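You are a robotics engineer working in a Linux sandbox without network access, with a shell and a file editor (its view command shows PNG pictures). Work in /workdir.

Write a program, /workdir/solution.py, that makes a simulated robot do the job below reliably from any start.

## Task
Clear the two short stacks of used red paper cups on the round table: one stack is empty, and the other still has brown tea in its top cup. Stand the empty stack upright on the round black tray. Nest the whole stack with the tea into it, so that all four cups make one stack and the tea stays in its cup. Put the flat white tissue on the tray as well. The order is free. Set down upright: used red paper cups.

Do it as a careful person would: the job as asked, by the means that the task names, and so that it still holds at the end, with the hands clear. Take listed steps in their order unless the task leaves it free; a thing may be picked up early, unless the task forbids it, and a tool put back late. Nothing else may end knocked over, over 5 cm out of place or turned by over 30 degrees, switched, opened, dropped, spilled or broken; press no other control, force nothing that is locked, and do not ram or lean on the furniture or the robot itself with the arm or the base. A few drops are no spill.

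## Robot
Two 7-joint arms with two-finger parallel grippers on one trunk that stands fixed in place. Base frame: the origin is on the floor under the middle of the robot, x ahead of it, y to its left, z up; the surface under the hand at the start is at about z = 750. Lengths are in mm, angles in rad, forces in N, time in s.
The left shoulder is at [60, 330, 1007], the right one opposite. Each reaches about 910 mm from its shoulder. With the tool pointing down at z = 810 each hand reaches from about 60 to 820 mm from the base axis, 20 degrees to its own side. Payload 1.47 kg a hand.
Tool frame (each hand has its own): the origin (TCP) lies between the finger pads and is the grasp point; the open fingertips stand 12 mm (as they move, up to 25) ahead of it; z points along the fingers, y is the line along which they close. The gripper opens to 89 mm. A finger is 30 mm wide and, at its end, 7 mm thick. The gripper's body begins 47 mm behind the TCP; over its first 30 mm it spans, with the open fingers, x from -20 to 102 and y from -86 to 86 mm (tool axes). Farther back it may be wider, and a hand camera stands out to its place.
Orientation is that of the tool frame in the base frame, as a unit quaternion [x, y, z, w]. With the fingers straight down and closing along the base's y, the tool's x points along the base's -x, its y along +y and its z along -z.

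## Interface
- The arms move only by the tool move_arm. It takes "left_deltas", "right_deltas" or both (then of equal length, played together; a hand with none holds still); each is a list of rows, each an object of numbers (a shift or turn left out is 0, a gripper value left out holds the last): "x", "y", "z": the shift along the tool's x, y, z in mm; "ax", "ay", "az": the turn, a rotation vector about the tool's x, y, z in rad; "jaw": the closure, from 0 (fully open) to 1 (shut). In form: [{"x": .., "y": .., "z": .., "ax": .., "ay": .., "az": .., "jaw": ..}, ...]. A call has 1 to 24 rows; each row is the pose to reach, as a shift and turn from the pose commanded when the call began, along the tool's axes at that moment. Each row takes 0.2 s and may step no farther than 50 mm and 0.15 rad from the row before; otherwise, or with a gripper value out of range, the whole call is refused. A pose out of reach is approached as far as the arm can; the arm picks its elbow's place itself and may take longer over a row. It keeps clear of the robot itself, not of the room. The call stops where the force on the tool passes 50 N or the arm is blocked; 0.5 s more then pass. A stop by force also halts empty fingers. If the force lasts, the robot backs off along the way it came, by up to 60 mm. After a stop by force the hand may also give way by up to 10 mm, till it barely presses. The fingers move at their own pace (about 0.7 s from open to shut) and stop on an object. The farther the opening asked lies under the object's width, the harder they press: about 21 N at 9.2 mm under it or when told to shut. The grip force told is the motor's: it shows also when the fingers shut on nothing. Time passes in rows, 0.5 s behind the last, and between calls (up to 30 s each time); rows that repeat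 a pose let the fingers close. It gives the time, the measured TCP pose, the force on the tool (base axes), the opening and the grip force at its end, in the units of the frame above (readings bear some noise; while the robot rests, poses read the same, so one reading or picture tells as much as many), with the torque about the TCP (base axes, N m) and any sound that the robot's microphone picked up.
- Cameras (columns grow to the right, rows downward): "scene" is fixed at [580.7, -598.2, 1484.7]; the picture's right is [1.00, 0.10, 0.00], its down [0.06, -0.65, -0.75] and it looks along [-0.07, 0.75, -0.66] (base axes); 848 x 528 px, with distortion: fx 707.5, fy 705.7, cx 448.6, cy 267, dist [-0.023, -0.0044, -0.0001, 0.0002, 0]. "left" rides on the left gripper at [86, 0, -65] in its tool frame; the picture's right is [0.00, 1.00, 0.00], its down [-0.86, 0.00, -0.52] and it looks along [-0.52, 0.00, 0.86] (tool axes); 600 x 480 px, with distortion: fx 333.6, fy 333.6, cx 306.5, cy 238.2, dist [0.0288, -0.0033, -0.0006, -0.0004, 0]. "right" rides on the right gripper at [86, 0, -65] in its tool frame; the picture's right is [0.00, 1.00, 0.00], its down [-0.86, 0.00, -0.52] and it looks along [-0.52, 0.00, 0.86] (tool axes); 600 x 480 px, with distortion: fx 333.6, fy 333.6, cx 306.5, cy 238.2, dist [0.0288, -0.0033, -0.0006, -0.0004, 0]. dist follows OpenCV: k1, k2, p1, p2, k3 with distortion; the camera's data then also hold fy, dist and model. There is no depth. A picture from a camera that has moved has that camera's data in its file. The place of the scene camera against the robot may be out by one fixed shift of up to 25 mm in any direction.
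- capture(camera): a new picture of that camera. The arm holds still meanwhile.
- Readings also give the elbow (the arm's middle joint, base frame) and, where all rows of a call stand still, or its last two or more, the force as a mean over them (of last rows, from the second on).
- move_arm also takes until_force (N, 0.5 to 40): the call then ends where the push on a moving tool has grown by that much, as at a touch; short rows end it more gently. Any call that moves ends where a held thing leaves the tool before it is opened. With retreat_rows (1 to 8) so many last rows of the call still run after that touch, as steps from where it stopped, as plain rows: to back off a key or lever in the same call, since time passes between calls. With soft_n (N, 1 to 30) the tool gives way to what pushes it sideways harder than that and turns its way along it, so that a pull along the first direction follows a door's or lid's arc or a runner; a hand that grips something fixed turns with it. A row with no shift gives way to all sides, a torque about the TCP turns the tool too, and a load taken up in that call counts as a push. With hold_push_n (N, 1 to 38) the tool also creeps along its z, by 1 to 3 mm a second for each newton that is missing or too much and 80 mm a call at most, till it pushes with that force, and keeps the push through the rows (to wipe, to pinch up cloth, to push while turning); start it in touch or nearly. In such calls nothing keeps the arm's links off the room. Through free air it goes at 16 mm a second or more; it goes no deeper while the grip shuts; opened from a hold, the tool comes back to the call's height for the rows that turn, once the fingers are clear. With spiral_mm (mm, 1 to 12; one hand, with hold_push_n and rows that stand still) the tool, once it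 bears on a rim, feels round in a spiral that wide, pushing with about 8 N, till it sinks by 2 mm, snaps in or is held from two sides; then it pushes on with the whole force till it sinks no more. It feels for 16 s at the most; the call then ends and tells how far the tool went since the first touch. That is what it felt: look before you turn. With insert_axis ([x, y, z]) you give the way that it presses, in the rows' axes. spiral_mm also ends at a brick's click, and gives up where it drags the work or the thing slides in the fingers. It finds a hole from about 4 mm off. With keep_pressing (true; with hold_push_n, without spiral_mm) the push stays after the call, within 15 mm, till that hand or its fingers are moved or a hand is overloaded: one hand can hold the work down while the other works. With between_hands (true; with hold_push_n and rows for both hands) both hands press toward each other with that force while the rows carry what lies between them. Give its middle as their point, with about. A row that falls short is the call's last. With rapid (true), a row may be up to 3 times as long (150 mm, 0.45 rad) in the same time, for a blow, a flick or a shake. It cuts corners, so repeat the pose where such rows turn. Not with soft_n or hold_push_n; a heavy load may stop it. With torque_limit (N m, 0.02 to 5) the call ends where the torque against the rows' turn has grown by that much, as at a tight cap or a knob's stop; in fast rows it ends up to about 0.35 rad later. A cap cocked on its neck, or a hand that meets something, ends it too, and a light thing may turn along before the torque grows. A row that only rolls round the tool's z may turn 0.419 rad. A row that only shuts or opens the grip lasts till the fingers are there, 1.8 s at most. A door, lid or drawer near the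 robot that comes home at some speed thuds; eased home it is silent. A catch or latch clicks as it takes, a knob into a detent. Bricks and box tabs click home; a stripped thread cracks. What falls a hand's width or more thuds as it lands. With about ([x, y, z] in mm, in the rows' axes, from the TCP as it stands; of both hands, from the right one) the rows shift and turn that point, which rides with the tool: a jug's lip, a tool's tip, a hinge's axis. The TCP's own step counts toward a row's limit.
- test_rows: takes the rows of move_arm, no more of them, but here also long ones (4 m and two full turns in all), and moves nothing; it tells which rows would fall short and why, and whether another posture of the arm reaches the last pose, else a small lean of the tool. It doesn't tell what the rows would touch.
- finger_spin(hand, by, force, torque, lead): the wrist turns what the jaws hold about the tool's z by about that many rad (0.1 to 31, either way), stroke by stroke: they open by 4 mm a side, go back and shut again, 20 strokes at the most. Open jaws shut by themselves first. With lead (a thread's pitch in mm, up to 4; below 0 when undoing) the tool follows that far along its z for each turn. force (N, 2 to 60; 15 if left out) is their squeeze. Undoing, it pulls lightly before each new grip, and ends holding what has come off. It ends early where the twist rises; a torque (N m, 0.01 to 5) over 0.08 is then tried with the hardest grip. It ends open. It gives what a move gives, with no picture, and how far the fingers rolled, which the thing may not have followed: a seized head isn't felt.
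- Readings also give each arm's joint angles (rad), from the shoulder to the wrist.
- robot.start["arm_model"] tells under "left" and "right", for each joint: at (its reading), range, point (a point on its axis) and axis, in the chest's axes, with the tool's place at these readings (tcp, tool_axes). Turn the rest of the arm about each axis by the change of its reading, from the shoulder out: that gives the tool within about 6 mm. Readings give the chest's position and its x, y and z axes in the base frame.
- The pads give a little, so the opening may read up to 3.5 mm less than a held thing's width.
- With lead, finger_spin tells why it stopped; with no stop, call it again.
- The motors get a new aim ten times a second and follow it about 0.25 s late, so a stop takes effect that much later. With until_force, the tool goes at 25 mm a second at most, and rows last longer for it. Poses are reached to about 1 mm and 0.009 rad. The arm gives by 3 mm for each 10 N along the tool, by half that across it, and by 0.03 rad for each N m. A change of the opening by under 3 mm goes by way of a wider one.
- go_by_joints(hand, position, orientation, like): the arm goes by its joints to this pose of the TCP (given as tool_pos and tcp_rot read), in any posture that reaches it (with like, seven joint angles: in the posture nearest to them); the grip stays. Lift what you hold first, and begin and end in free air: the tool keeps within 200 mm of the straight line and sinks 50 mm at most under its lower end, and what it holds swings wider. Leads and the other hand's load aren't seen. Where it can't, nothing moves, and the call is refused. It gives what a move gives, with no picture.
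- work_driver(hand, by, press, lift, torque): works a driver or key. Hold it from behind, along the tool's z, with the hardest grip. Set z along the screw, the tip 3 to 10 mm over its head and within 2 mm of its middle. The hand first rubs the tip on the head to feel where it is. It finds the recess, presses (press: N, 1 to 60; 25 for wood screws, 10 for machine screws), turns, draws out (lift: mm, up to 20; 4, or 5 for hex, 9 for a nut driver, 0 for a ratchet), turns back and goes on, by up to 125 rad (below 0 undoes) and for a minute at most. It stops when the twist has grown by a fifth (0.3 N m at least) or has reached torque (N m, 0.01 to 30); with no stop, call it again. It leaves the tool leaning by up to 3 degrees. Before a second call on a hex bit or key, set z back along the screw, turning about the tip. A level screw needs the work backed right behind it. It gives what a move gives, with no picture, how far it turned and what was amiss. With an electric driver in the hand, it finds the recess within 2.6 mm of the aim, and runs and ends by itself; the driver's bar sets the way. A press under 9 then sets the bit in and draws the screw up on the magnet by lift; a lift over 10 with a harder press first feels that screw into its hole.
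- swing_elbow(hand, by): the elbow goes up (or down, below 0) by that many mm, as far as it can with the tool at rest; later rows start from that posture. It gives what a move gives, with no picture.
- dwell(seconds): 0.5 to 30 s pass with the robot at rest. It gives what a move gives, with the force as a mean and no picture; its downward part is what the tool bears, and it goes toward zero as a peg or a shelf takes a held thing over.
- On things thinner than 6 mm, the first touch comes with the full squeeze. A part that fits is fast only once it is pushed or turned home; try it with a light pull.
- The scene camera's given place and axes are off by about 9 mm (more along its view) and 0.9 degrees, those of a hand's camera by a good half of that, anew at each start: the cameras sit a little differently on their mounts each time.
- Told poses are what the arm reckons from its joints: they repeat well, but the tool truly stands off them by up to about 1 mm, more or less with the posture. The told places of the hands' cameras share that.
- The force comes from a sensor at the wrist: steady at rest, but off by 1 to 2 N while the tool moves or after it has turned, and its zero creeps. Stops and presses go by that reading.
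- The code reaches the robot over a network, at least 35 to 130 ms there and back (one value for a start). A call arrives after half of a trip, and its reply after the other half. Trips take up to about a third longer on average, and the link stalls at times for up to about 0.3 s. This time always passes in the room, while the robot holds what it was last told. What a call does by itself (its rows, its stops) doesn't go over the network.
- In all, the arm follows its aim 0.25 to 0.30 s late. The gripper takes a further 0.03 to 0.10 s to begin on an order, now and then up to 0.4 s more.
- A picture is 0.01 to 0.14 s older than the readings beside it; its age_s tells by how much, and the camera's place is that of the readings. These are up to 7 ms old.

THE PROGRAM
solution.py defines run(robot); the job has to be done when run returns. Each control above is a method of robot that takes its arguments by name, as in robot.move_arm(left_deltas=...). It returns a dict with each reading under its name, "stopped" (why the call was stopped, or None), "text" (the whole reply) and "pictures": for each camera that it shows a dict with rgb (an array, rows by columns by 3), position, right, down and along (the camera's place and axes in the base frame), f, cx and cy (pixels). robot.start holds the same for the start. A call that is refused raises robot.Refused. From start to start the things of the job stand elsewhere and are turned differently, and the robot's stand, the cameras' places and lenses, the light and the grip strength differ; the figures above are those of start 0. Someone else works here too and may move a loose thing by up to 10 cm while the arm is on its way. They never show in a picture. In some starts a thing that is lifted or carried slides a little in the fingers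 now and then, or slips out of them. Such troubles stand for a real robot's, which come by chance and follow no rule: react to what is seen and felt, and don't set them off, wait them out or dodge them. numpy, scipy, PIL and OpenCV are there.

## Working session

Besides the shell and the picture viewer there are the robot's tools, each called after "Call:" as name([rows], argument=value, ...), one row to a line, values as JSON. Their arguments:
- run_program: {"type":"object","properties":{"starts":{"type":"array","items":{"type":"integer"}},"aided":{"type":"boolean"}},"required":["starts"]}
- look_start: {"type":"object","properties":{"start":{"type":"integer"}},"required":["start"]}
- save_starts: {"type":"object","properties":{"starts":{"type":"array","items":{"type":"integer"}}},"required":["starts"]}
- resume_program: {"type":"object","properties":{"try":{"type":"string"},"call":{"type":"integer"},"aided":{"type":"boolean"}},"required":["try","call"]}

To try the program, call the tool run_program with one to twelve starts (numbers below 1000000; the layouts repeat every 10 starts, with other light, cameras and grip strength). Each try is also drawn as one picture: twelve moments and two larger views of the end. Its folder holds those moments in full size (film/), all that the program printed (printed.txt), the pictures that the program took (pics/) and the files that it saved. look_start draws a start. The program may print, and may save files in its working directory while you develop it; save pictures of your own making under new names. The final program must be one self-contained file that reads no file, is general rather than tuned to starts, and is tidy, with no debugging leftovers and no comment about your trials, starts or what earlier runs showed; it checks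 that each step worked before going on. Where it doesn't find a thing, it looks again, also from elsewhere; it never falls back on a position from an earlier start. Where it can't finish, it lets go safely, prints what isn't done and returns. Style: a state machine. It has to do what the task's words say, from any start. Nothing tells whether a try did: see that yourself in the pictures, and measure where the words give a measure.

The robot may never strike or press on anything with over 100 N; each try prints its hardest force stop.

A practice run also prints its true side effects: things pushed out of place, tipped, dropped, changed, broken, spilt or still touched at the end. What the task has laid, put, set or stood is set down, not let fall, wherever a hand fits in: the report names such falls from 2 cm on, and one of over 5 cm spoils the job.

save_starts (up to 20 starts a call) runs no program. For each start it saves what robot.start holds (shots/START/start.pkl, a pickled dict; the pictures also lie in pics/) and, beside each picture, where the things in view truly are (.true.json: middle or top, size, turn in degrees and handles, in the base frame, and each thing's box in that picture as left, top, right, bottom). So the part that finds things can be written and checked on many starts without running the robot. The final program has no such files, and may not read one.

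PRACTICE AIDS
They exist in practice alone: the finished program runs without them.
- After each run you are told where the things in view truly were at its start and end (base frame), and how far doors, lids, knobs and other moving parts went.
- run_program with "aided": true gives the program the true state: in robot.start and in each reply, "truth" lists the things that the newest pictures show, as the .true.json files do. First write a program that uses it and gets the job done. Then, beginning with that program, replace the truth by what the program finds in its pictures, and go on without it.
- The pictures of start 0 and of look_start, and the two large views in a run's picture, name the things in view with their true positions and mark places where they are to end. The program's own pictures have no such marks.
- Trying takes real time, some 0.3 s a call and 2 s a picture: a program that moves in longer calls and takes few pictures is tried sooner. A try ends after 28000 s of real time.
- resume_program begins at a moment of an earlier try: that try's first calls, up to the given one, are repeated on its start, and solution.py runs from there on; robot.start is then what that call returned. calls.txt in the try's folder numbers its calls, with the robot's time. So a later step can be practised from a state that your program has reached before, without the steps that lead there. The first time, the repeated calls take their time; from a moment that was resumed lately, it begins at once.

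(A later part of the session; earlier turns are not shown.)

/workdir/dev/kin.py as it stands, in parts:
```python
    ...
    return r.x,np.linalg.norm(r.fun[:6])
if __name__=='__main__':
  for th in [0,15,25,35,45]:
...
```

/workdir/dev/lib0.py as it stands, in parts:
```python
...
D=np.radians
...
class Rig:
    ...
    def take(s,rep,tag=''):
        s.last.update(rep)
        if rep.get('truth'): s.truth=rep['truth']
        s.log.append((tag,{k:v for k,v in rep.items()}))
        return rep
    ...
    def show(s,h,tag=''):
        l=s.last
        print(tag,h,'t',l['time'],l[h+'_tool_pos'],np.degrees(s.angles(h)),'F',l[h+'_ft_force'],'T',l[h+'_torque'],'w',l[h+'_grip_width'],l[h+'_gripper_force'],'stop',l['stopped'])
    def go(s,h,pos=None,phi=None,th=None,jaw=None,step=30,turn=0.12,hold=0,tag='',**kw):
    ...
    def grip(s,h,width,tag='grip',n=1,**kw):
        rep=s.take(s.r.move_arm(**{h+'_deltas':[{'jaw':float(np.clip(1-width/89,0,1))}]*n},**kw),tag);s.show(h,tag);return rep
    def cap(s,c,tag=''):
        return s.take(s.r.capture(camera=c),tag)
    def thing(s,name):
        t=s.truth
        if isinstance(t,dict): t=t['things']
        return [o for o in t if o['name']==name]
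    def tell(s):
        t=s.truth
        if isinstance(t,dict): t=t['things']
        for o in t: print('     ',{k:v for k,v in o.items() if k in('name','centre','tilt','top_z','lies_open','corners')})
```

Call:
run_program(starts=[0], aided=true)

```text
start 0: the program ran to its end; ended at 54 s after 53 calls; force stops 0; side effects: none; picture: runs/002_start0/film.png
truly, at the start (base frame, mm): used paper cup middle [420.0, -46.0, 804.0], turned 15.0 degrees; round tray middle [753.0, 113.0, 762.0], turned -6.0 degrees; used paper cup middle [413.0, 52.0, 804.0], turned 120.0 degrees; cup a top [420.0, -46.0, 764.0], turned -90.0 degrees; used tissue middle [365.0, 246.0, 750.0], its own corners [[270.0, 341.0, 750.0], [270.0, 151.0, 750.0], [460.0, 151.0, 750.0], [460.0, 341.0, 750.0]], 100% lying open; lipstick-stained paper cup middle [420.0, -46.0, 811.0], turned -90.0 degrees; paper cup of cold tea middle [413.0, 52.0, 811.0], turned -90.0 degrees
truly, at the end (base frame, mm): used paper cup middle [678.0, 60.0, 808.0], turned -43.0 degrees; round tray middle [753.0, 113.0, 762.0], turned -6.0 degrees; used paper cup middle [678.0, 60.0, 822.0], turned 106.0 degrees; cup a top [678.0, 60.0, 768.0], turned -148.0 degrees; used tissue middle [365.0, 246.0, 750.0], its own corners [[270.0, 341.0, 750.0], [270.0, 151.0, 750.0], [460.0, 151.0, 750.0], [460.0, 341.0, 750.0]], 100% lying open; paper cup of cold tea middle [678.0, 60.0, 829.0], turned -104.0 degrees; lipstick-stained paper cup middle [678.0, 60.0, 815.0], turned -148.0 degrees
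d tea', 'centre': [666.0, 57.0, 859.0], 'tilt': 1}
      {'name': 'lipstick-stained paper cup', 'centre': [666.0, 56.0, 815.0], 'tilt': 0}
 right t 50.1 [664.3, 56.6, 888.1] [32.5 24.8] F [-0.4, 0.4, -0.8] T [-0.03, -0.06, -0.03] w 79.1 2.5 stop stopped in row 6 (right hand): the force on the tool changed by as much as was asked; the commanded pose now lies on the row's line, as far along as the tool got
      {'name': 'used paper cup', 'centre': [666.0, 57.0, 808.0], 'tilt': 0}
      {'name': 'round tray', 'centre': [753.0, 113.0, 762.0], 'tilt': 0}
      {'name': 'used paper cup', 'centre': [665.0, 57.0, 841.0], 'tilt': 0}
      {'name': 'cup a'}
      {'name': 'used tissue', 'centre': [365.0, 246.0, 750.0], 'corners': [[460.0, 151.0, 750.0], [460.0, 341.0, 750.0], [270.0, 341.0, 750.0], [270.0, 151.0, 750.0]], 'top_z': 750.0, 'lies_open': 1.0}
      {'name': 'paper cup of cold tea', 'centre': [665.0, 57.0, 849.0], 'tilt': 0}
      {'name': 'lipstick-stained paper cup', 'centre': [666.0, 57.0, 815.0], 'tilt': 0}
grip right t 51.4 [664.1, 56.8, 888.8] [32.5 24.9] F [-0.2, 0.0, 0.0] T [0.01, -0.06, -0.01] w 88.9 0.2 stop None
      {'name': 'used paper cup', 'centre': [678.0, 60.0, 808.0], 'tilt': 0}
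      {'name': 'round tray', 'centre': [753.0, 113.0, 762.0], 'tilt': 0}
      {'name': 'used paper cup', 'centre': [678.0, 61.0, 822.0], 'tilt': 0}
      {'name': 'cup a'}
      {'name': 'used tissue', 'centre': [365.0, 246.0, 750.0], 'corners': [[460.0, 151.0, 750.0], [460.0, 341.0, 750.0], [270.0, 341.0, 750.0], [270.0, 151.0, 750.0]], 'top_z': 750.0, 'lies_open': 1.0}
      {'name': 'paper cup of cold tea', 'centre': [678.0, 60.0, 830.0], 'tilt': 0}
      {'name': 'lipstick-stained paper cup', 'centre': [678.0, 60.0, 815.0], 'tilt': 0}
 right t 53.8 [665.2, 55.4, 1000.4] [32.6 25. ] F [0.0, 0.4, -0.2] T [-0.02, -0.02, -0.03] w 88.9 0.1 stop None
      {'name': 'used paper cup', 'centre': [678.0, 60.0, 808.0], 'tilt': 0}
      {'name': 'round tray', 'centre': [753.0, 113.0, 762.0], 'tilt': 0}
      {'name': 'used paper cup', 'centre': [678.0, 60.0, 822.0], 'tilt': 0}
      {'name': 'cup a'}
      {'name': 'used tissue', 'centre': [365.0, 246.0, 750.0], 'corners': [[460.0, 151.0, 750.0], [460.0, 341.0, 750.0], [270.0, 341.0, 750.0], [270.0, 151.0, 750.0]], 'top_z': 750.0, 'lies_open': 1.0}
      {'name': 'paper cup of cold tea', 'centre': [678.0, 60.0, 829.0], 'tilt': 0}
      {'name': 'lipstick-stained paper cup', 'centre': [678.0, 60.0, 815.0], 'tilt': 0}
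```

```bash
cd /workdir; ls runs/002_start0 runs/002_start0/pics | head -30; grep -v "used tissue\|round tray\|cup a" runs/002_start0/printed.txt | cut -c1-200 | sed "s/'name': //; s/'centre': //" | head -120
```

```text
runs/002_start0:
calls.txt
film
film.png
pics
printed.txt
solution.py

runs/002_start0/pics:
000_left.json
000_left.png
000_right.json
000_right.png
000_scene.json
000_scene.png
004_right.json
004_right.png
007_right.json
007_right.png
010_right.json
010_right.png
011_left.json
011_left.png
012_scene.json
012_scene.png
014_right.json
014_right.png
016_right.json
016_right.png
017_left.json
above right t 3.5 [420.4, -45.7, 999.8] [89.9 25.1] F [-0.3, 0.0, 0.0] T [0.0, -0.05, -0.03] w 88.9 0.1 stop None
dict_keys(['stopped', 'text', 'time', 'left_tool_pos', 'left_tcp_rot', 'left_ft_force', 'left_torque', 'left_grip_width', 'left_gripper_force', 'left_joint angles', 'left_elbow', 'right_tool_pos', 'ri
left_tool_pos: [416.7, 201.7, 1058.6]
left_tcp_rot: [0.0, 1.0, 0.0, 0.0]
left_ft_force: [-0.1, -0.3, 0.0]
left_torque: [0.05, -0.01, 0.0]
left_grip_width: 88.9
left_gripper_force: 0.1
left_joint angles: [1.634, -0.712, -0.927, 2.084, -0.548, 1.541, -2.279]
left_elbow: [112.0, 494.0, 1250.0]
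right_tool_pos: [420.4, -45.7, 999.8]
right_tcp_rot: [0.691, 0.69, 0.153, -0.154]
right_ft_force: [-0.3, 0.0, 0.0]
right_torque: [0.0, -0.05, -0.03]
right_grip_width: 88.9
right_gripper_force: 0.1
right_joint angles: [0.627, -0.213, -0.103, 2.262, 0.452, 0.915, -1.293]
right_elbow: [55.0, -341.0, 1303.9]
right joints allow a turn about the tool's z of: [4.363, -1.745]
chest position: [0.1, 0.1, 1007.0]
chest axes: [[1.0, 0.0, 0.0], [0.0, 1.0, 0.0], [0.0, 0.0, 1.0]] dict_keys([])
watch left t 6.9 [329.8, 299.7, 999.8] [-100.    50.1] F [-1.7, -4.1, -3.1] T [0.08, -0.12, 0.16] w 88.9 0.1 stop None
 right t 8.5 [419.5, -46.1, 899.6] [90. 25.] F [-0.1, 0.0, 0.1] T [0.01, -0.01, -0.01] w 88.9 0.0 stop None
 right t 9.3 [419.6, -45.9, 900.3] [90. 25.] F [-0.4, 0.1, -0.7] T [0.03, -0.07, -0.02] w 88.9 0.1 stop None
 right t 12.1 [420.6, -46.1, 849.8] [90. 25.] F [0.1, -0.1, 0.3] T [-0.01, 0.01, 0.01] w 88.9 0.1 stop None
      {'used paper cup', [420.0, -46.0, 804.0], 'tilt': 0}
      {'used paper cup', [413.0, 52.0, 804.0], 'tilt': 0}
      {'lipstick-stained paper cup', [420.0, -46.0, 811.0], 'tilt': 0}
      {'paper cup of cold tea', [413.0, 52.0, 811.0], 'tilt': 0}
grip right t 13.5 [421.0, -46.0, 850.9] [90. 25.] F [-0.1, -0.3, 2.5] T [-0.05, 0.06, 0.03] w 80.1 4.6 stop None
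 right t 15.3 [419.7, -46.7, 899.5] [90. 25.] F [0.1, 0.0, -0.1] T [-0.01, 0.01, 0.01] w 78.8 1.4 stop None
      {'used paper cup', [420.0, -46.0, 852.0], 'tilt': 0}
      {'used paper cup', [413.0, 52.0, 804.0], 'tilt': 0}
      {'lipstick-stained paper cup', [420.0, -46.0, 859.0], 'tilt': 0}
      {'paper cup of cold tea', [413.0, 52.0, 811.0], 'tilt': 0}
 right t 17.1 [520.2, -65.6, 900.3] [70. 25.] F [0.1, -0.1, 0.4] T [-0.02, 0.06, 0.0] w 78.8 1.5 stop None
 right t 19.2 [664.6, 56.4, 900.7] [32.6 25.2] F [1.2, -0.1, -0.5] T [0.02, 0.12, 0.02] w 78.8 2.2 stop None
 right t 20.0 [664.0, 57.1, 899.4] [32.7 24.8] F [0.1, 0.0, -0.3] T [0.0, -0.01, 0.01] w 78.8 1.7 stop None
      {'used paper cup', [665.0, 57.0, 853.0], 'tilt': 0}
      {'used paper cup', [413.0, 52.0, 804.0], 'tilt': 0}
      {'lipstick-stained paper cup', [665.0, 57.0, 860.0], 'tilt': 0}
      {'paper cup of cold tea', [413.0, 52.0, 811.0], 'tilt': 0}
 right t 23.7 [664.8, 56.8, 853.5] [32.7 24.8] F [0.2, 0.2, -0.3] T [-0.02, 0.03, 0.0] w 79.1 3.1 stop stopped in row 14 (right hand): the force on the tool changed by as much as was asked; the comman
      {'used paper cup', [666.0, 56.0, 809.0], 'tilt': 0}
      {'used paper cup', [413.0, 52.0, 804.0], 'tilt': 0}
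      {'lipstick-stained paper cup', [666.0, 56.0, 816.0], 'tilt': 0}
      {'paper cup of cold tea', [413.0, 52.0, 811.0], 'tilt': 0}
grip right t 24.8 [664.9, 56.8, 853.8] [32.7 24.8] F [0.2, -0.1, 0.2] T [0.01, 0.05, 0.01] w 88.9 0.0 stop None
 right t 27.5 [663.5, 55.6, 1000.2] [32.4 25.2] F [-0.1, -0.2, -0.2] T [0.03, 0.0, 0.02] w 88.9 0.0 stop None
      {'used paper cup', [666.0, 56.0, 808.0], 'tilt': 0}
      {'used paper cup', [413.0, 52.0, 804.0], 'tilt': 0}
      {'lipstick-stained paper cup', [666.0, 56.0, 815.0], 'tilt': 0}
      {'paper cup of cold tea', [413.0, 52.0, 811.0], 'tilt': 0}
 right t 30.3 [412.3, 52.3, 1000.0] [45.1 25. ] F [0.4, 0.2, -0.4] T [-0.01, 0.05, 0.01] w 88.9 0.1 stop None
 right t 32.1 [413.8, 52.5, 900.1] [45.1 24.9] F [0.2, 0.1, 0.1] T [-0.01, 0.04, 0.01] w 88.9 0.1 stop None
 right t 32.9 [412.6, 52.1, 899.9] [44.5 25.3] F [0.1, 0.0, -0.2] T [0.02, 0.02, 0.01] w 88.9 0.1 stop None
 right t 35.6 [413.5, 51.2, 849.6] [45.1 25.1] F [0.1, -0.1, 0.0] T [0.01, 0.01, 0.02] w 88.9 0.1 stop None
      {'used paper cup', [666.0, 56.0, 808.0], 'tilt': 0}
      {'used paper cup', [413.0, 52.0, 804.0], 'tilt': 0}
      {'paper cup of cold tea', [413.0, 52.0, 811.0], 'tilt': 0}
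      {'lipstick-stained paper cup', [666.0, 56.0, 815.0], 'tilt': 0}
grip right t 36.8 [413.3, 51.5, 851.0] [45.2 25.2] F [-0.7, -0.1, 2.4] T [-0.04, -0.01, 0.02] w 80.5 4.5 stop None
 right t 39.5 [413.4, 51.9, 993.8] [45.1 24.8] F [-0.2, -0.2, -0.7] T [0.01, -0.02, 0.0] w 78.8 1.5 stop None
      {'used paper cup', [666.0, 56.0, 808.0], 'tilt': 0}
      {'used paper cup', [414.0, 53.0, 947.0], 'tilt': 1}
      {'paper cup of cold tea', [415.0, 53.0, 954.0], 'tilt': 1}
      {'lipstick-stained paper cup', [666.0, 56.0, 815.0], 'tilt': 0}
 right t 42.5 [664.6, 57.8, 995.7] [32.7 24.9] F [0.0, 0.1, -0.4] T [-0.01, -0.01, -0.01] w 78.8 1.8 stop None
 right t 43.3 [665.1, 55.9, 994.4] [32.5 25.1] F [-0.1, -0.2, -0.5] T [0.02, 0.01, 0.0] w 78.8 1.7 stop None
      {'used paper cup', [666.0, 56.0, 808.0], 'tilt': 0}
      {'used paper cup', [666.0, 57.0, 947.0], 'tilt': 1}
      {'paper cup of cold tea', [666.0, 56.0, 955.0], 'tilt': 1}
      {'lipstick-stained paper cup', [666.0, 56.0, 815.0], 'tilt': 0}
 right t 48.0 [663.9, 56.1, 899.1] [32.5 25.2] F [0.2, 0.0, -1.0] T [-0.02, 0.02, 0.01] w 78.8 1.3 stop None
      {'used paper cup', [666.0, 56.0, 808.0], 'tilt': 0}
      {'used paper cup', [666.0, 57.0, 852.0], 'tilt': 1}
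      {'paper cup of cold tea', [666.0, 57.0, 859.0], 'tilt': 1}
      {'lipstick-stained paper cup', [666.0, 56.0, 815.0], 'tilt': 0}
 right t 50.1 [664.3, 56.6, 888.1] [32.5 24.8] F [-0.4, 0.4, -0.8] T [-0.03, -0.06, -0.03] w 79.1 2.5 stop stopped in row 6 (right hand): the force on the tool changed by as much as was asked; the com
      {'used paper cup', [666.0, 57.0, 808.0], 'tilt': 0}
      {'used paper cup', [665.0, 57.0, 841.0], 'tilt': 0}
      {'paper cup of cold tea', [665.0, 57.0, 849.0], 'tilt': 0}
      {'lipstick-stained paper cup', [666.0, 57.0, 815.0], 'tilt': 0}
grip right t 51.4 [664.1, 56.8, 888.8] [32.5 24.9] F [-0.2, 0.0, 0.0] T [0.01, -0.06, -0.01] w 88.9 0.2 stop None
      {'used paper cup', [678.0, 60.0, 808.0], 'tilt': 0}
      {'used paper cup', [678.0, 61.0, 822.0], 'tilt': 0}
      {'paper cup of cold tea', [678.0, 60.0, 830.0], 'tilt': 0}
      {'lipstick-stained paper cup', [678.0, 60.0, 815.0], 'tilt': 0}
 right t 53.8 [665.2, 55.4, 1000.4] [32.6 25. ] F [0.0, 0.4, -0.2] T [-0.02, -0.02, -0.03] w 88.9 0.1 stop None
      {'used paper cup', [678.0, 60.0, 808.0], 'tilt': 0}
      {'used paper cup', [678.0, 60.0, 822.0], 'tilt': 0}
      {'paper cup of cold tea', [678.0, 60.0, 829.0], 'tilt': 0}
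      {'lipstick-stained paper cup', [678.0, 60.0, 815.0], 'tilt': 0}
```

View /workdir/runs/002_start0/film.png

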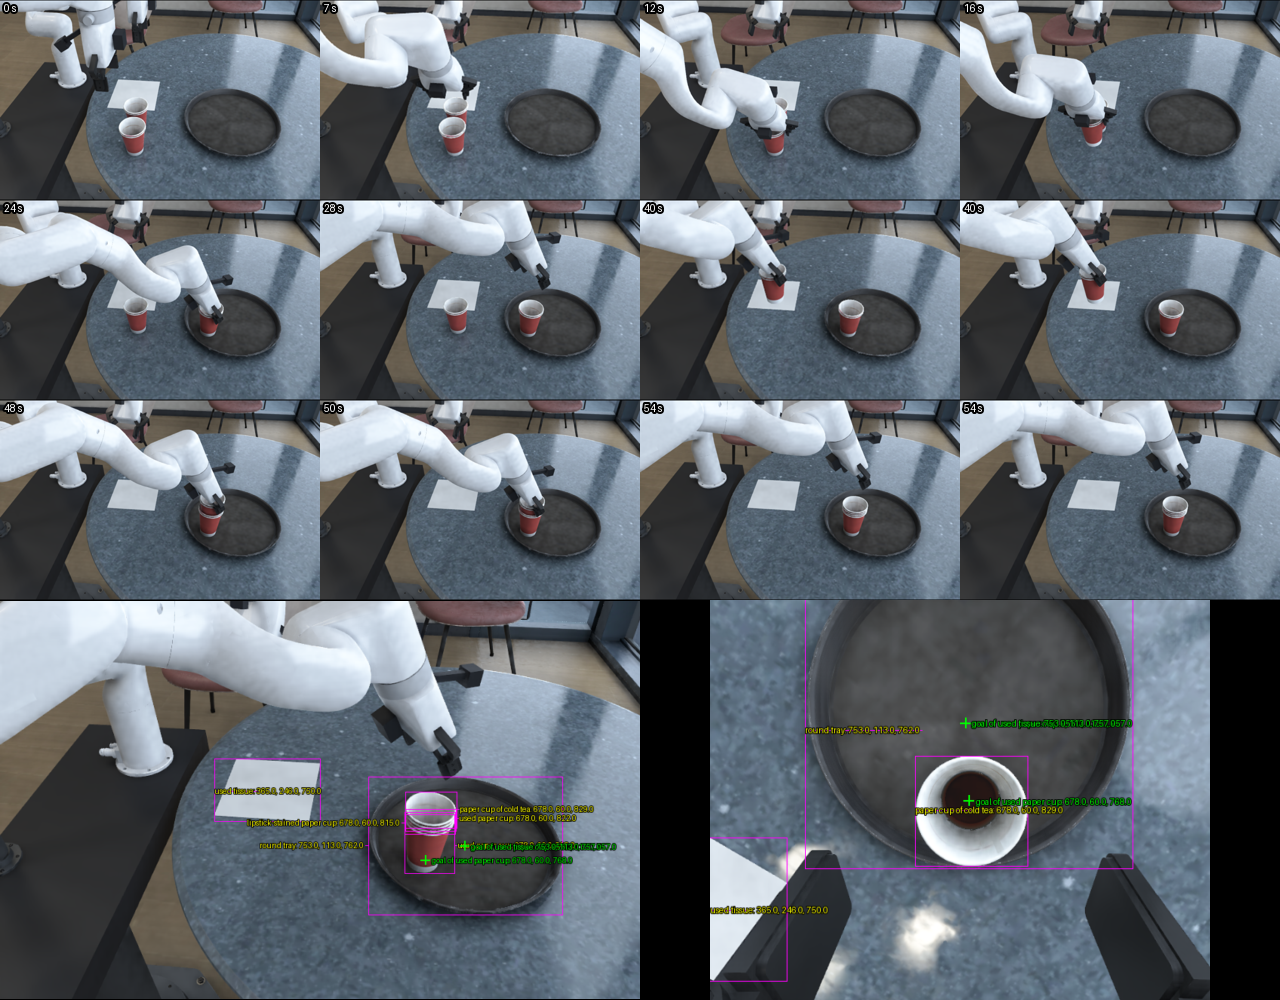

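```bash
cd /workdir; cat > dev/sheet.py <<'E'
import sys,cv2,numpy as np,os
def sheet(files,out,cols=3,w=600,h=480):
    ims=[]
    for f in files:
        im=cv2.imread(f) if isinstance(f,str) else f
        k=min(w/im.shape[1],h/im.shape[0]);im=cv2.resize(im,None,fx=k,fy=k,interpolation=cv2.INTER_AREA)
        c=np.zeros((h,w,3),np.uint8);c[:im.shape[0],:im.shape[1]]=im[:h,:w]
        if isinstance(f,str): cv2.putText(c,'/'.join([f.split('/')[-3],f.split('/')[-1]])[:-4],(4,16),0,0.5,(0,255,255),1)
        ims.append(c)
    while len(ims)%cols: ims.append(np.zeros((h,w,3),np.uint8))
    cv2.imwrite(out,np.vstack([np.hstack(ims[i:i+cols]) for i in range(0,len(ims),cols)]))
if __name__=='__main__':
    cols=int(sys.argv[1]);w=int(sys.argv[2]);sheet(sys.argv[3:],'/workdir/pics/s.png',cols,w,int(w*0.8))
E
ls runs/002_start0/pics/*.png | xargs -n1 basename | tr '\n' ' '; cd runs/002_start0/pics; python3 /workdir/dev/sheet.py 3 560 $PWD/{004_right,007_right,010_right,011_left,014_right,017_left}.png
```

```text
000_left.png 000_right.png 000_scene.png 004_right.png 007_right.png 010_right.png 011_left.png 012_scene.png 014_right.png 016_right.png 017_left.png 018_scene.png 022_right.png 023_scene.png 025_scene.png 028_right.png 029_scene.png 031_right.png 036_left.png 038_right.png 041_right.png 042_left.png 043_scene.png 046_right.png 047_scene.png 049_scene.png 051_scene.png 052_right.png 054_scene.png 056_right.png 057_scene.png 
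```

View /workdir/pics/s.png

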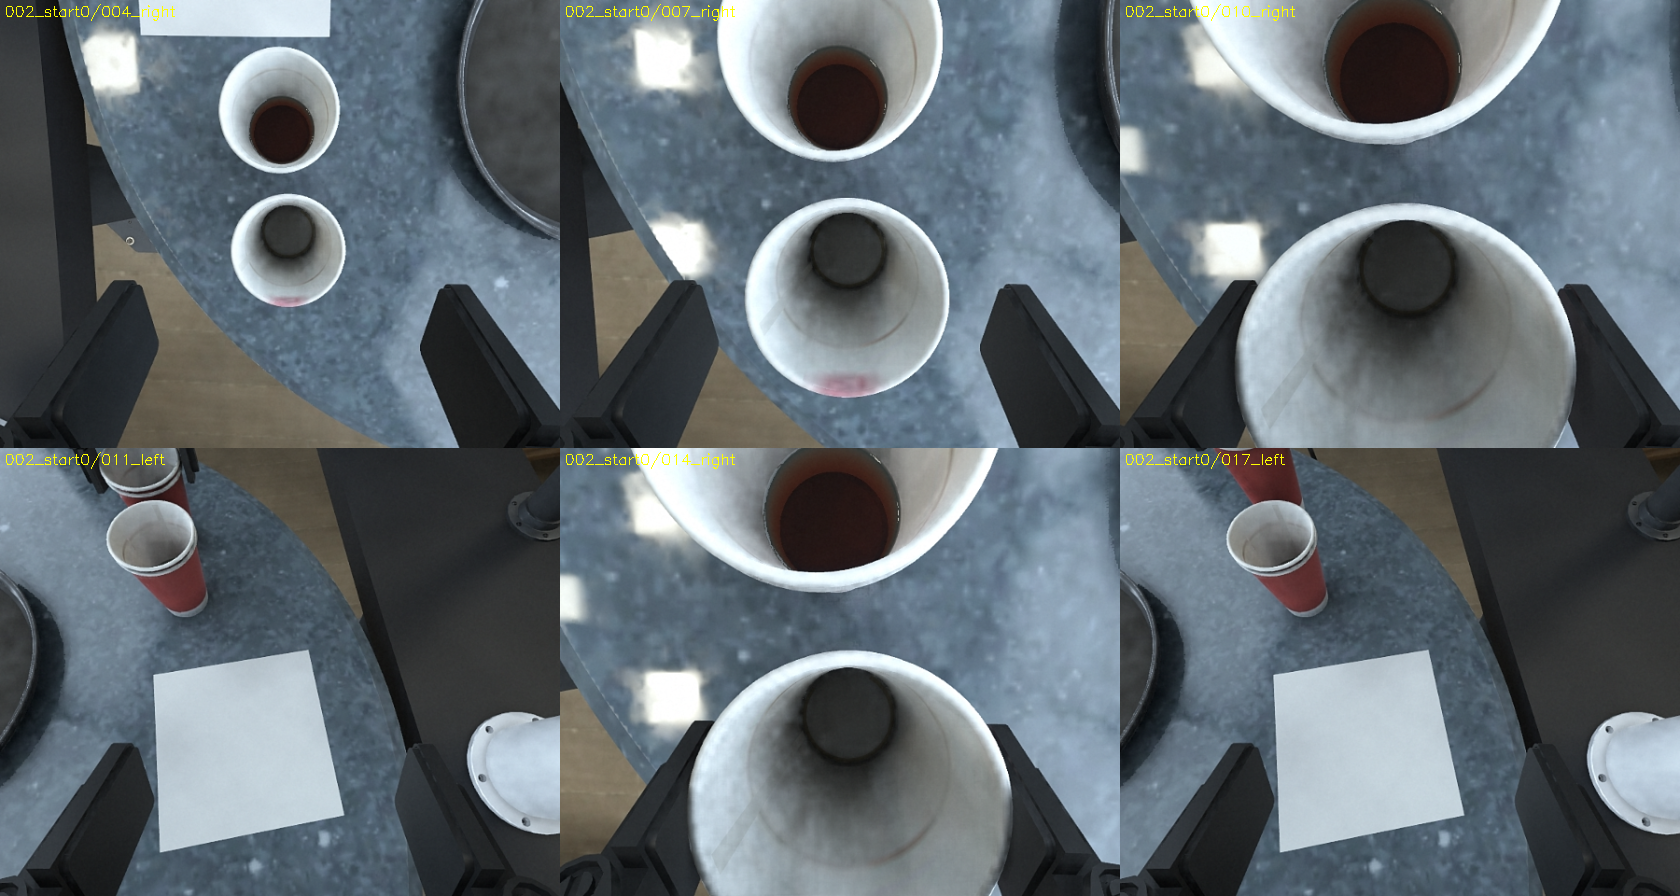

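```bash
cd /workdir; cat > dev/e2.py <<'E'
def run(robot):
    g=Rig(robot)
    c=np.array(g.thing('used tissue')[0]['centre']);tr=np.array(g.thing('round tray')[0]['centre'])
    h='left';phi=D(0)
    g.go('right',[640,0,900],D(140),D(80),tag='watch')
    g.go(h,[c[0],c[1],1000],phi,D(0),tag='above');g.cap('left')
    g.grip(h,55)
    g.go(h,[c[0],c[1],790],phi,0)
    g.go(h,[c[0],c[1],755],phi,0,step=3,until_force=3);g.cap('right');g.cap('left')
    rows=[{'jaw':float(j)} for j in np.linspace(1-55/89,1,12)]+[{'jaw':1.0}]*3
    rep=g.take(robot.move_arm(left_deltas=rows,hold_push_n=4));g.show(h,'pinch');g.cap('right');g.cap('left');g.tell()
    g.go(h,[c[0],c[1],820],phi,0,step=10);g.cap('right');g.cap('left');g.tell()
    g.go(h,[c[0],c[1],920],phi,0,step=15);g.cap('right');g.cap('left');g.cap('scene');g.tell()
    g.go('right',[500,-200,950],D(50),D(75),tag='watch')
    g.go(h,[tr[0],tr[1]+20,920],D(-15),D(20),step=20);g.cap('right');g.cap('left');g.cap('scene');g.tell()
    g.go(h,[tr[0],tr[1]+20,800],D(-15),D(20),step=10);g.cap('right');g.cap('left');g.cap('scene');g.tell()
    g.go(h,[tr[0],tr[1]+20,770],D(-15),D(20),step=3,until_force=2);g.cap('right');g.tell()
    g.grip(h,55);g.cap('right');g.tell()
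    g.go(h,[tr[0]-20,tr[1]+20,980],D(-15),D(25),step=15);g.cap('right');g.cap('left');g.cap('scene');g.tell()
E
sed -i "s/for o in t: print('     ',.*/for o in t:\n            if o['name'] in WATCH: print('     ',o['name'][:12],[v for k,v in o.items() if k in('centre','tilt','top_z','lies_open','own_corners')])/" dev/lib0.py
echo "WATCH=['used tissue']" >> dev/e2.py
cat dev/lib0.py dev/e2.py > solution.py
```

```text
(no output)
```

Call:
run_program(starts=[0], aided=true)

```text
start 0: the program ran to its end; ended at 56 s after 36 calls; force stops 0; side effects: none; picture: runs/003_start0/film.png
truly, at the start (base frame, mm): used paper cup middle [420.0, -46.0, 804.0], turned 15.0 degrees; round tray middle [753.0, 113.0, 762.0], turned -6.0 degrees; used paper cup middle [413.0, 52.0, 804.0], turned 120.0 degrees; cup a top [420.0, -46.0, 764.0], turned -90.0 degrees; used tissue middle [365.0, 246.0, 750.0], its own corners [[270.0, 341.0, 750.0], [270.0, 151.0, 750.0], [460.0, 151.0, 750.0], [460.0, 341.0, 750.0]], 100% lying open; lipstick-stained paper cup middle [420.0, -46.0, 811.0], turned -90.0 degrees; paper cup of cold tea middle [413.0, 52.0, 811.0], turned -90.0 degrees
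truly, at the end (base frame, mm): used paper cup middle [420.0, -46.0, 804.0], turned 15.0 degrees; round tray middle [753.0, 113.0, 762.0], turned -6.0 degrees; used paper cup middle [413.0, 52.0, 804.0], turned 120.0 degrees; used tissue middle [764.0, 132.0, 765.0], its own corners [[756.0, 189.0, 758.0], [673.0, 110.0, 754.0], [760.0, 48.0, 779.0], [862.0, 171.0, 756.0]], 43% lying open; lipstick-stained paper cup middle [420.0, -46.0, 811.0], turned -90.0 degrees; paper cup of cold tea middle [413.0, 52.0, 811.0], turned -90.0 degrees
eft hand): the force on the tool changed by as much as was asked; the commanded pose now lies on the row's line, as far along as the tool got
pinch left t 30.8 [365.4, 245.5, 775.5] [-0.1  0.2] F [-0.6, -1.0, 4.5] T [0.01, 0.05, -0.01] w 1.8 20.4 stop None
      used tissue [[363.0, 243.0, 759.0], 812.0, [[271.0, 313.0, 755.0], [276.0, 173.0, 759.0], [437.0, 174.0, 796.0], [460.0, 313.0, 758.0]], 0.65]
 left t 32.8 [364.5, 246.5, 818.6] [-0.1 -0.1] F [-0.4, -0.3, -0.3] T [0.04, -0.05, -0.01] w 1.8 20.9 stop None
      used tissue [[364.0, 242.0, 780.0], 831.0, [[270.0, 293.0, 750.0], [280.0, 178.0, 760.0], [451.0, 177.0, 796.0], [450.0, 310.0, 750.0]], 0.58]
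 left t 35.1 [364.8, 246.3, 920.2] [ 0.  -0.2] F [-0.1, -0.1, -0.2] T [0.0, -0.01, -0.01] w 1.8 20.9 stop None
      used tissue [[364.0, 239.0, 874.0], 921.0, [[301.0, 253.0, 801.0], [281.0, 209.0, 840.0], [453.0, 183.0, 888.0], [426.0, 282.0, 810.0]], 0.41]
watch right t 39.6 [499.6, -200.0, 950.1] [49.9 75.2] F [-0.1, 0.2, -0.2] T [0.01, -0.03, -0.03] w 88.9 0.1 stop None
 left t 44.4 [753.6, 133.9, 921.2] [-14.6  20.3] F [0.1, 0.3, -0.3] T [-0.06, -0.03, -0.02] w 1.8 20.6 stop None
      used tissue [[764.0, 124.0, 874.0], 934.0, [[740.0, 159.0, 789.0], [691.0, 116.0, 816.0], [813.0, 38.0, 910.0], [833.0, 139.0, 822.0]], 0.32]
 left t 48.0 [752.4, 133.8, 799.6] [-15.1  19.9] F [0.0, 0.4, -0.6] T [-0.07, -0.04, -0.01] w 1.8 21.1 stop None
      used tissue [[761.0, 117.0, 769.0], 808.0, [[751.0, 174.0, 754.0], [680.0, 97.0, 754.0], [772.0, 32.0, 778.0], [859.0, 144.0, 755.0]], 0.42]
 left t 50.6 [753.2, 132.9, 783.7] [-15.1  19.7] F [0.5, -0.1, 0.9] T [0.01, 0.08, 0.0] w 1.8 21.0 stop stopped in row 8 (left hand): the force on the tool changed by as much as was asked; the commanded pose now lies on the row's line, as far along as the tool got
      used tissue [[760.0, 119.0, 765.0], 804.0, [[752.0, 173.0, 760.0], [678.0, 100.0, 754.0], [755.0, 36.0, 783.0], [858.0, 149.0, 763.0]], 0.42]
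grip left t 52.2 [753.1, 132.7, 783.2] [-15.   19.7] F [0.4, 0.1, 0.2] T [-0.01, 0.07, -0.01] w 54.9 0.1 stop None
      used tissue [[765.0, 133.0, 766.0], 809.0, [[756.0, 189.0, 758.0], [672.0, 111.0, 754.0], [777.0, 52.0, 795.0], [861.0, 174.0, 756.0]], 0.43]
 left t 55.7 [732.0, 132.6, 979.9] [-15.  25.] F [0.1, 0.3, -0.1] T [-0.04, 0.01, -0.03] w 54.9 0.1 stop None
      used tissue [[764.0, 132.0, 765.0], 802.0, [[756.0, 189.0, 758.0], [673.0, 110.0, 754.0], [760.0, 48.0, 779.0], [862.0, 171.0, 756.0]], 0.43]
```

```bash
cd /workdir; head -5 runs/003_start0/printed.txt | cut -c1-150; cd runs/003_start0/pics; ls *.png | tr '\n' ' '; python3 /workdir/dev/sheet.py 4 480 $(ls $PWD/*.png | grep -v 000_ | head -24)
```

```text
watch right t 3.0 [546.5, -29.6, 963.8] [154.3  51.4] F [0.0, 0.2, -0.1] T [0.0, 0.0, 0.03] w 88.9 0.1 stop None
above left t 9.7 [363.8, 246.4, 1000.6] [0.1 0.3] F [-2.9, -6.4, -4.2] T [0.98, -0.44, 0.12] w 88.9 0.1 stop None
grip left t 11.1 [364.2, 246.3, 1000.3] [0.1 0.2] F [-3.2, -6.6, -4.8] T [1.01, -0.49, 0.11] w 54.9 0.0 stop None
 left t 13.3 [365.3, 246.2, 789.7] [ 0.2 -0.3] F [-2.8, -6.6, -4.6] T [1.0, -0.42, 0.1] w 54.9 0.1 stop None
 left t 15.5 [365.0, 245.9, 773.4] [ 0.1 -0.1] F [-0.3, 0.2, 1.1] T [0.02, -0.06, -0.01] w 55.3 0.2 stop stopped in row 8 (left hand): the force on th
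000_left.png 000_right.png 000_scene.png 005_left.png 010_right.png 011_left.png 014_right.png 015_left.png 017_right.png 018_left.png 020_right.png 021_left.png 022_scene.png 026_right.png 027_left.png 028_scene.png 030_right.png 031_left.png 032_scene.png 034_right.png 036_right.png 039_right.png 040_left.png 041_scene.png 
```

View /workdir/pics/s.png

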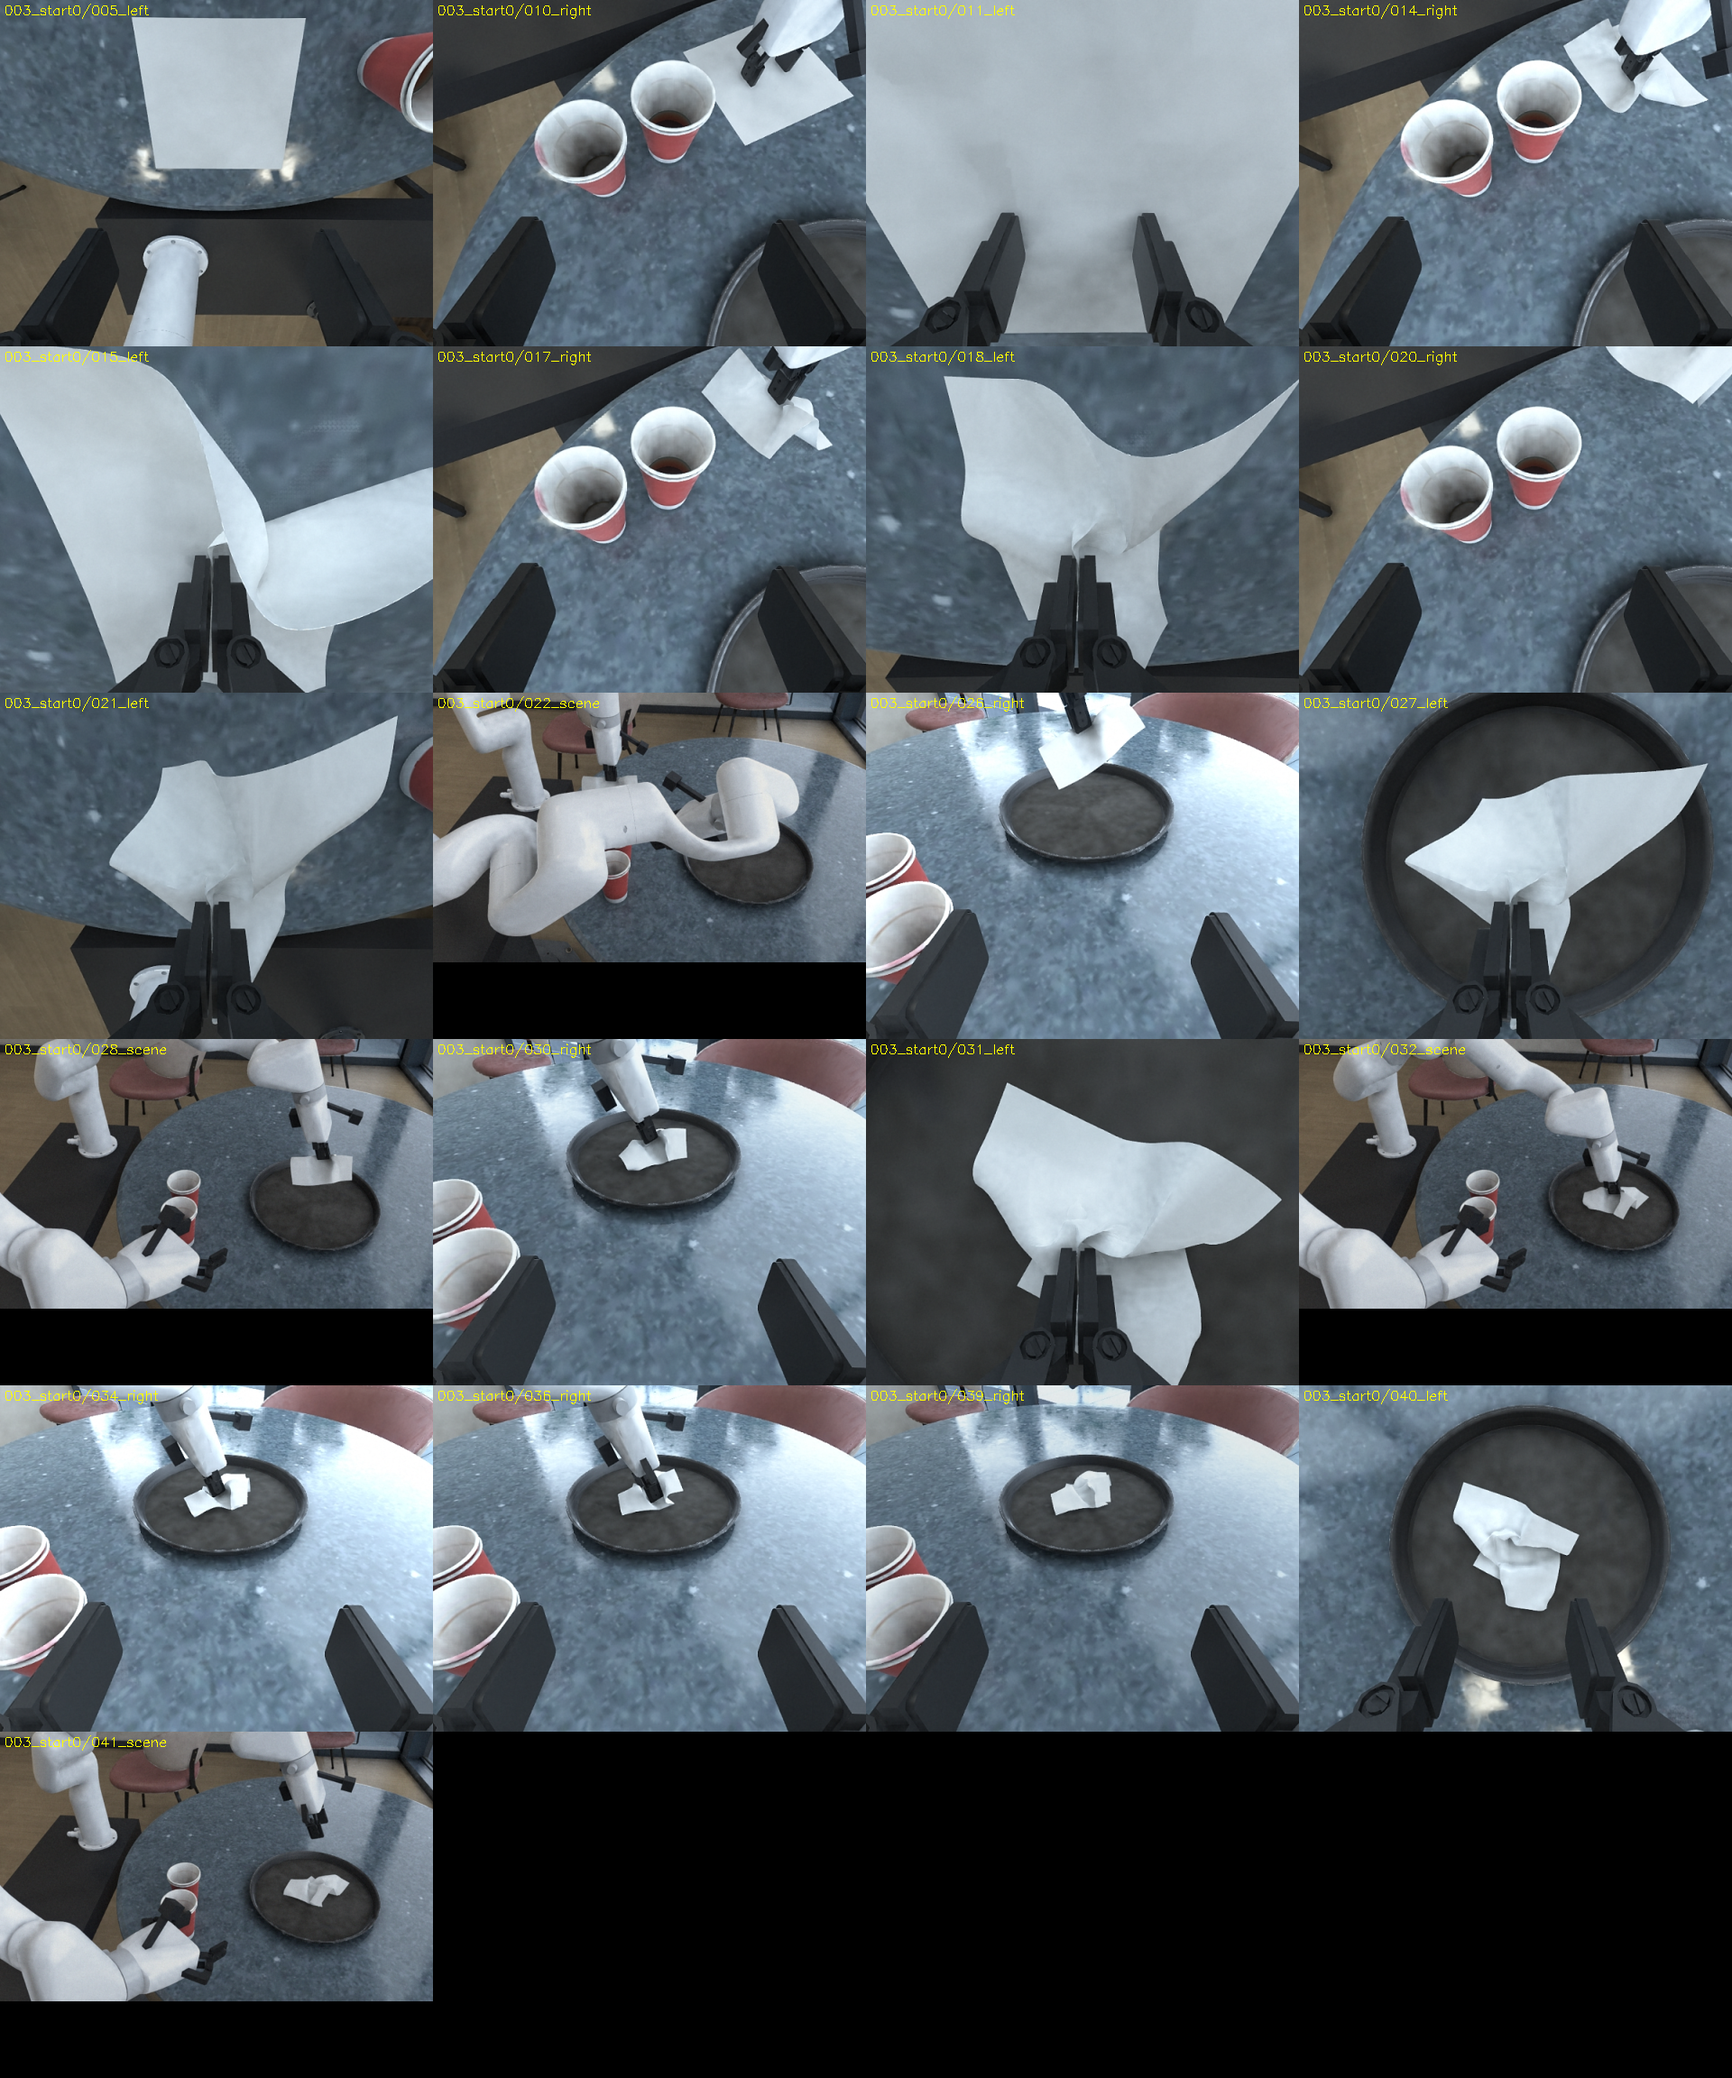

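```bash
cd /workdir; cat > dev/e3.py <<'E'
WATCH=['used paper cup','paper cup of cold tea','lipstick-stained paper cup']
def run(robot):
    g=Rig(robot)
    e=np.array(g.thing('lipstick-stained paper cup')[0]['centre']);t=np.array(g.thing('paper cup of cold tea')[0]['centre']);tr=np.array(g.thing('round tray')[0]['centre'])
    h='right';th=D(25)
    g.go(h,[e[0],e[1],1000],D(90),th,tag='above')
    g.go(h,[e[0],e[1],900],D(90),th);g.go(h,[e[0],e[1],900],D(90),th)
    g.go(h,[e[0],e[1],852],D(90),th,step=10,until_force=3)
    for w in (82,78,74,70):
        g.grip(h,w,tag='grip %d'%w)
    g.go(h,[e[0],e[1],900],D(90),th,step=10);g.cap('right');g.tell()
    u=tr[:2]-[60,-330];phi=np.arctan2(u[1],u[0]);goal=tr[:2]-100*u/np.linalg.norm(u)
    g.go(h,[e[0]+100,e[1]-20,900],D(70),th)
    g.go(h,[*goal,900],phi,th);g.go(h,[*goal,900],phi,th)
    g.go(h,[*goal,845],phi,th,step=4,until_force=2)
    g.grip(h,89)
    g.go(h,[*goal,1000],phi,th,step=15);g.cap('right');g.tell()
    goal=g.thing('lipstick-stained paper cup')[0]['centre'][:2]
    g.go(h,[t[0],t[1],1000],D(45),th)
    g.go(h,[t[0],t[1],900],D(45),th);g.go(h,[t[0],t[1],900],D(45),th)
    g.go(h,[t[0],t[1],852],D(45),th,step=10,until_force=3)
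    g.grip(h,74);g.cap('right');g.tell()
    g.go(h,[t[0],t[1],995],D(45),th,step=15);g.cap('right');g.tell()
    g.go(h,[*goal,995],phi,th);g.go(h,[*goal,995],phi,th);g.cap('right');g.tell()
    g.go('left',[goal[0]-60,goal[1]+200,840],D(-70),D(80),tag='watch')
    g.go(h,[*goal,900],phi,th,step=10,until_force=3)
    g.go(h,[*goal,865],phi,th,step=2,until_force=2);g.cap('left');g.tell()
    g.go(h,[*goal,865],phi,th,step=2,until_force=4);g.cap('left');g.tell()
    g.go(h,[*goal,865],phi,th,step=2,until_force=6);g.cap('left');g.tell()
    g.grip(h,89);g.cap('left');g.tell()
    g.go(h,[*goal,1000],phi,th,step=15);g.cap('right');g.tell()
E
cat dev/lib0.py dev/e3.py > solution.py
```

```text
(no output)
```

Call:
run_program(starts=[0], aided=true)

```text
start 0: the program ran to its end; ended at 61 s after 40 calls; force stops 0; side effects: none; picture: runs/004_start0/film.png
truly, at the start (base frame, mm): used paper cup middle [420.0, -46.0, 804.0], turned 15.0 degrees; round tray middle [753.0, 113.0, 762.0], turned -6.0 degrees; used paper cup middle [413.0, 52.0, 804.0], turned 120.0 degrees; cup a top [420.0, -46.0, 764.0], turned -90.0 degrees; used tissue middle [365.0, 246.0, 750.0], its own corners [[270.0, 341.0, 750.0], [270.0, 151.0, 750.0], [460.0, 151.0, 750.0], [460.0, 341.0, 750.0]], 100% lying open; lipstick-stained paper cup middle [420.0, -46.0, 811.0], turned -90.0 degrees; paper cup of cold tea middle [413.0, 52.0, 811.0], turned -90.0 degrees
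truly, at the end (base frame, mm): used paper cup middle [672.0, 59.0, 808.0], turned -42.0 degrees; round tray middle [753.0, 113.0, 762.0], turned -6.0 degrees; used paper cup middle [672.0, 59.0, 822.0], turned 108.0 degrees; cup a top [672.0, 59.0, 768.0], turned -147.0 degrees; used tissue middle [365.0, 246.0, 750.0], its own corners [[270.0, 341.0, 750.0], [270.0, 151.0, 750.0], [460.0, 151.0, 750.0], [460.0, 341.0, 750.0]], 100% lying open; paper cup of cold tea middle [673.0, 59.0, 829.0], turned -102.0 degrees; lipstick-stained paper cup middle [672.0, 59.0, 815.0], turned -147.0 degrees
4, 0.2, -1.2] T [-0.02, 0.03, -0.01] w 75.6 3.5 stop None
 right t 41.9 [671.0, 58.8, 994.7] [32.6 24.8] F [0.2, 0.1, -0.9] T [-0.01, 0.02, -0.01] w 75.6 3.9 stop None
      used paper c [[671.0, 59.0, 808.0], 0]
      used paper c [[672.0, 59.0, 944.0], 0]
      paper cup of [[672.0, 59.0, 952.0], 0]
      lipstick-sta [[671.0, 59.0, 815.0], 0]
watch left t 47.0 [610.6, 258.4, 840.0] [-69.8  80. ] F [-1.5, -3.6, -4.0] T [-0.45, -0.29, 0.44] w 88.9 0.1 stop None
 right t 51.5 [671.2, 59.7, 899.7] [32.6 25.3] F [0.2, 0.1, -1.0] T [-0.02, 0.02, 0.03] w 75.6 3.8 stop None
 right t 53.6 [671.5, 59.4, 890.4] [32.6 25.3] F [0.0, 0.0, -1.0] T [0.03, -0.02, -0.02] w 75.9 4.1 stop stopped in row 7 (right hand): the force on the tool changed by as much as was asked; the commanded pose now lies on the row's line, as far along as the tool got
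      used paper c [[671.0, 59.0, 808.0], 0]
      used paper c [[673.0, 59.0, 840.0], 0]
      paper cup of [[673.0, 59.0, 847.0], 0]
      lipstick-sta [[672.0, 59.0, 815.0], 0]
 right t 55.2 [671.5, 59.2, 888.1] [32.6 25.2] F [-0.3, 0.0, -0.1] T [0.01, 0.03, 0.01] w 75.9 4.0 stop stopped in row 4 (right hand): the force on the tool changed by as much as was asked; the commanded pose now lies on the row's line, as far along as the tool got
      used paper c [[672.0, 59.0, 808.0], 0]
      used paper c [[673.0, 59.0, 838.0], 0]
      paper cup of [[673.0, 59.0, 845.0], 0]
      lipstick-sta [[672.0, 59.0, 814.0], 0]
 right t 57.1 [671.9, 59.2, 887.0] [32.5 25.1] F [0.1, 0.7, 0.7] T [-0.08, 0.03, -0.02] w 75.9 5.1 stop stopped in row 6 (right hand): the force on the tool changed by as much as was asked; the commanded pose now lies on the row's line, as far along as the tool got
      used paper c [[672.0, 59.0, 808.0], 0]
      used paper c [[673.0, 59.0, 837.0], 0]
      paper cup of [[673.0, 59.0, 844.0], 0]
      lipstick-sta [[672.0, 59.0, 813.0], 0]
grip right t 58.2 [671.5, 59.1, 886.6] [32.5 25.1] F [-0.1, 0.4, -0.3] T [-0.04, -0.04, -0.02] w 88.9 0.0 stop None
      used paper c [[672.0, 59.0, 808.0], 0]
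      used paper c [[672.0, 59.0, 822.0], 0]
      paper cup of [[673.0, 59.0, 829.0], 0]
      lipstick-sta [[672.0, 59.0, 815.0], 0]
 right t 60.6 [671.1, 58.5, 999.5] [32.6 25.1] F [0.1, 0.4, -0.7] T [-0.05, 0.0, -0.01] w 88.9 0.0 stop None
      used paper c [[672.0, 59.0, 808.0], 0]
      used paper c [[672.0, 59.0, 822.0], 0]
      paper cup of [[673.0, 59.0, 829.0], 0]
      lipstick-sta [[672.0, 59.0, 815.0], 0]
```

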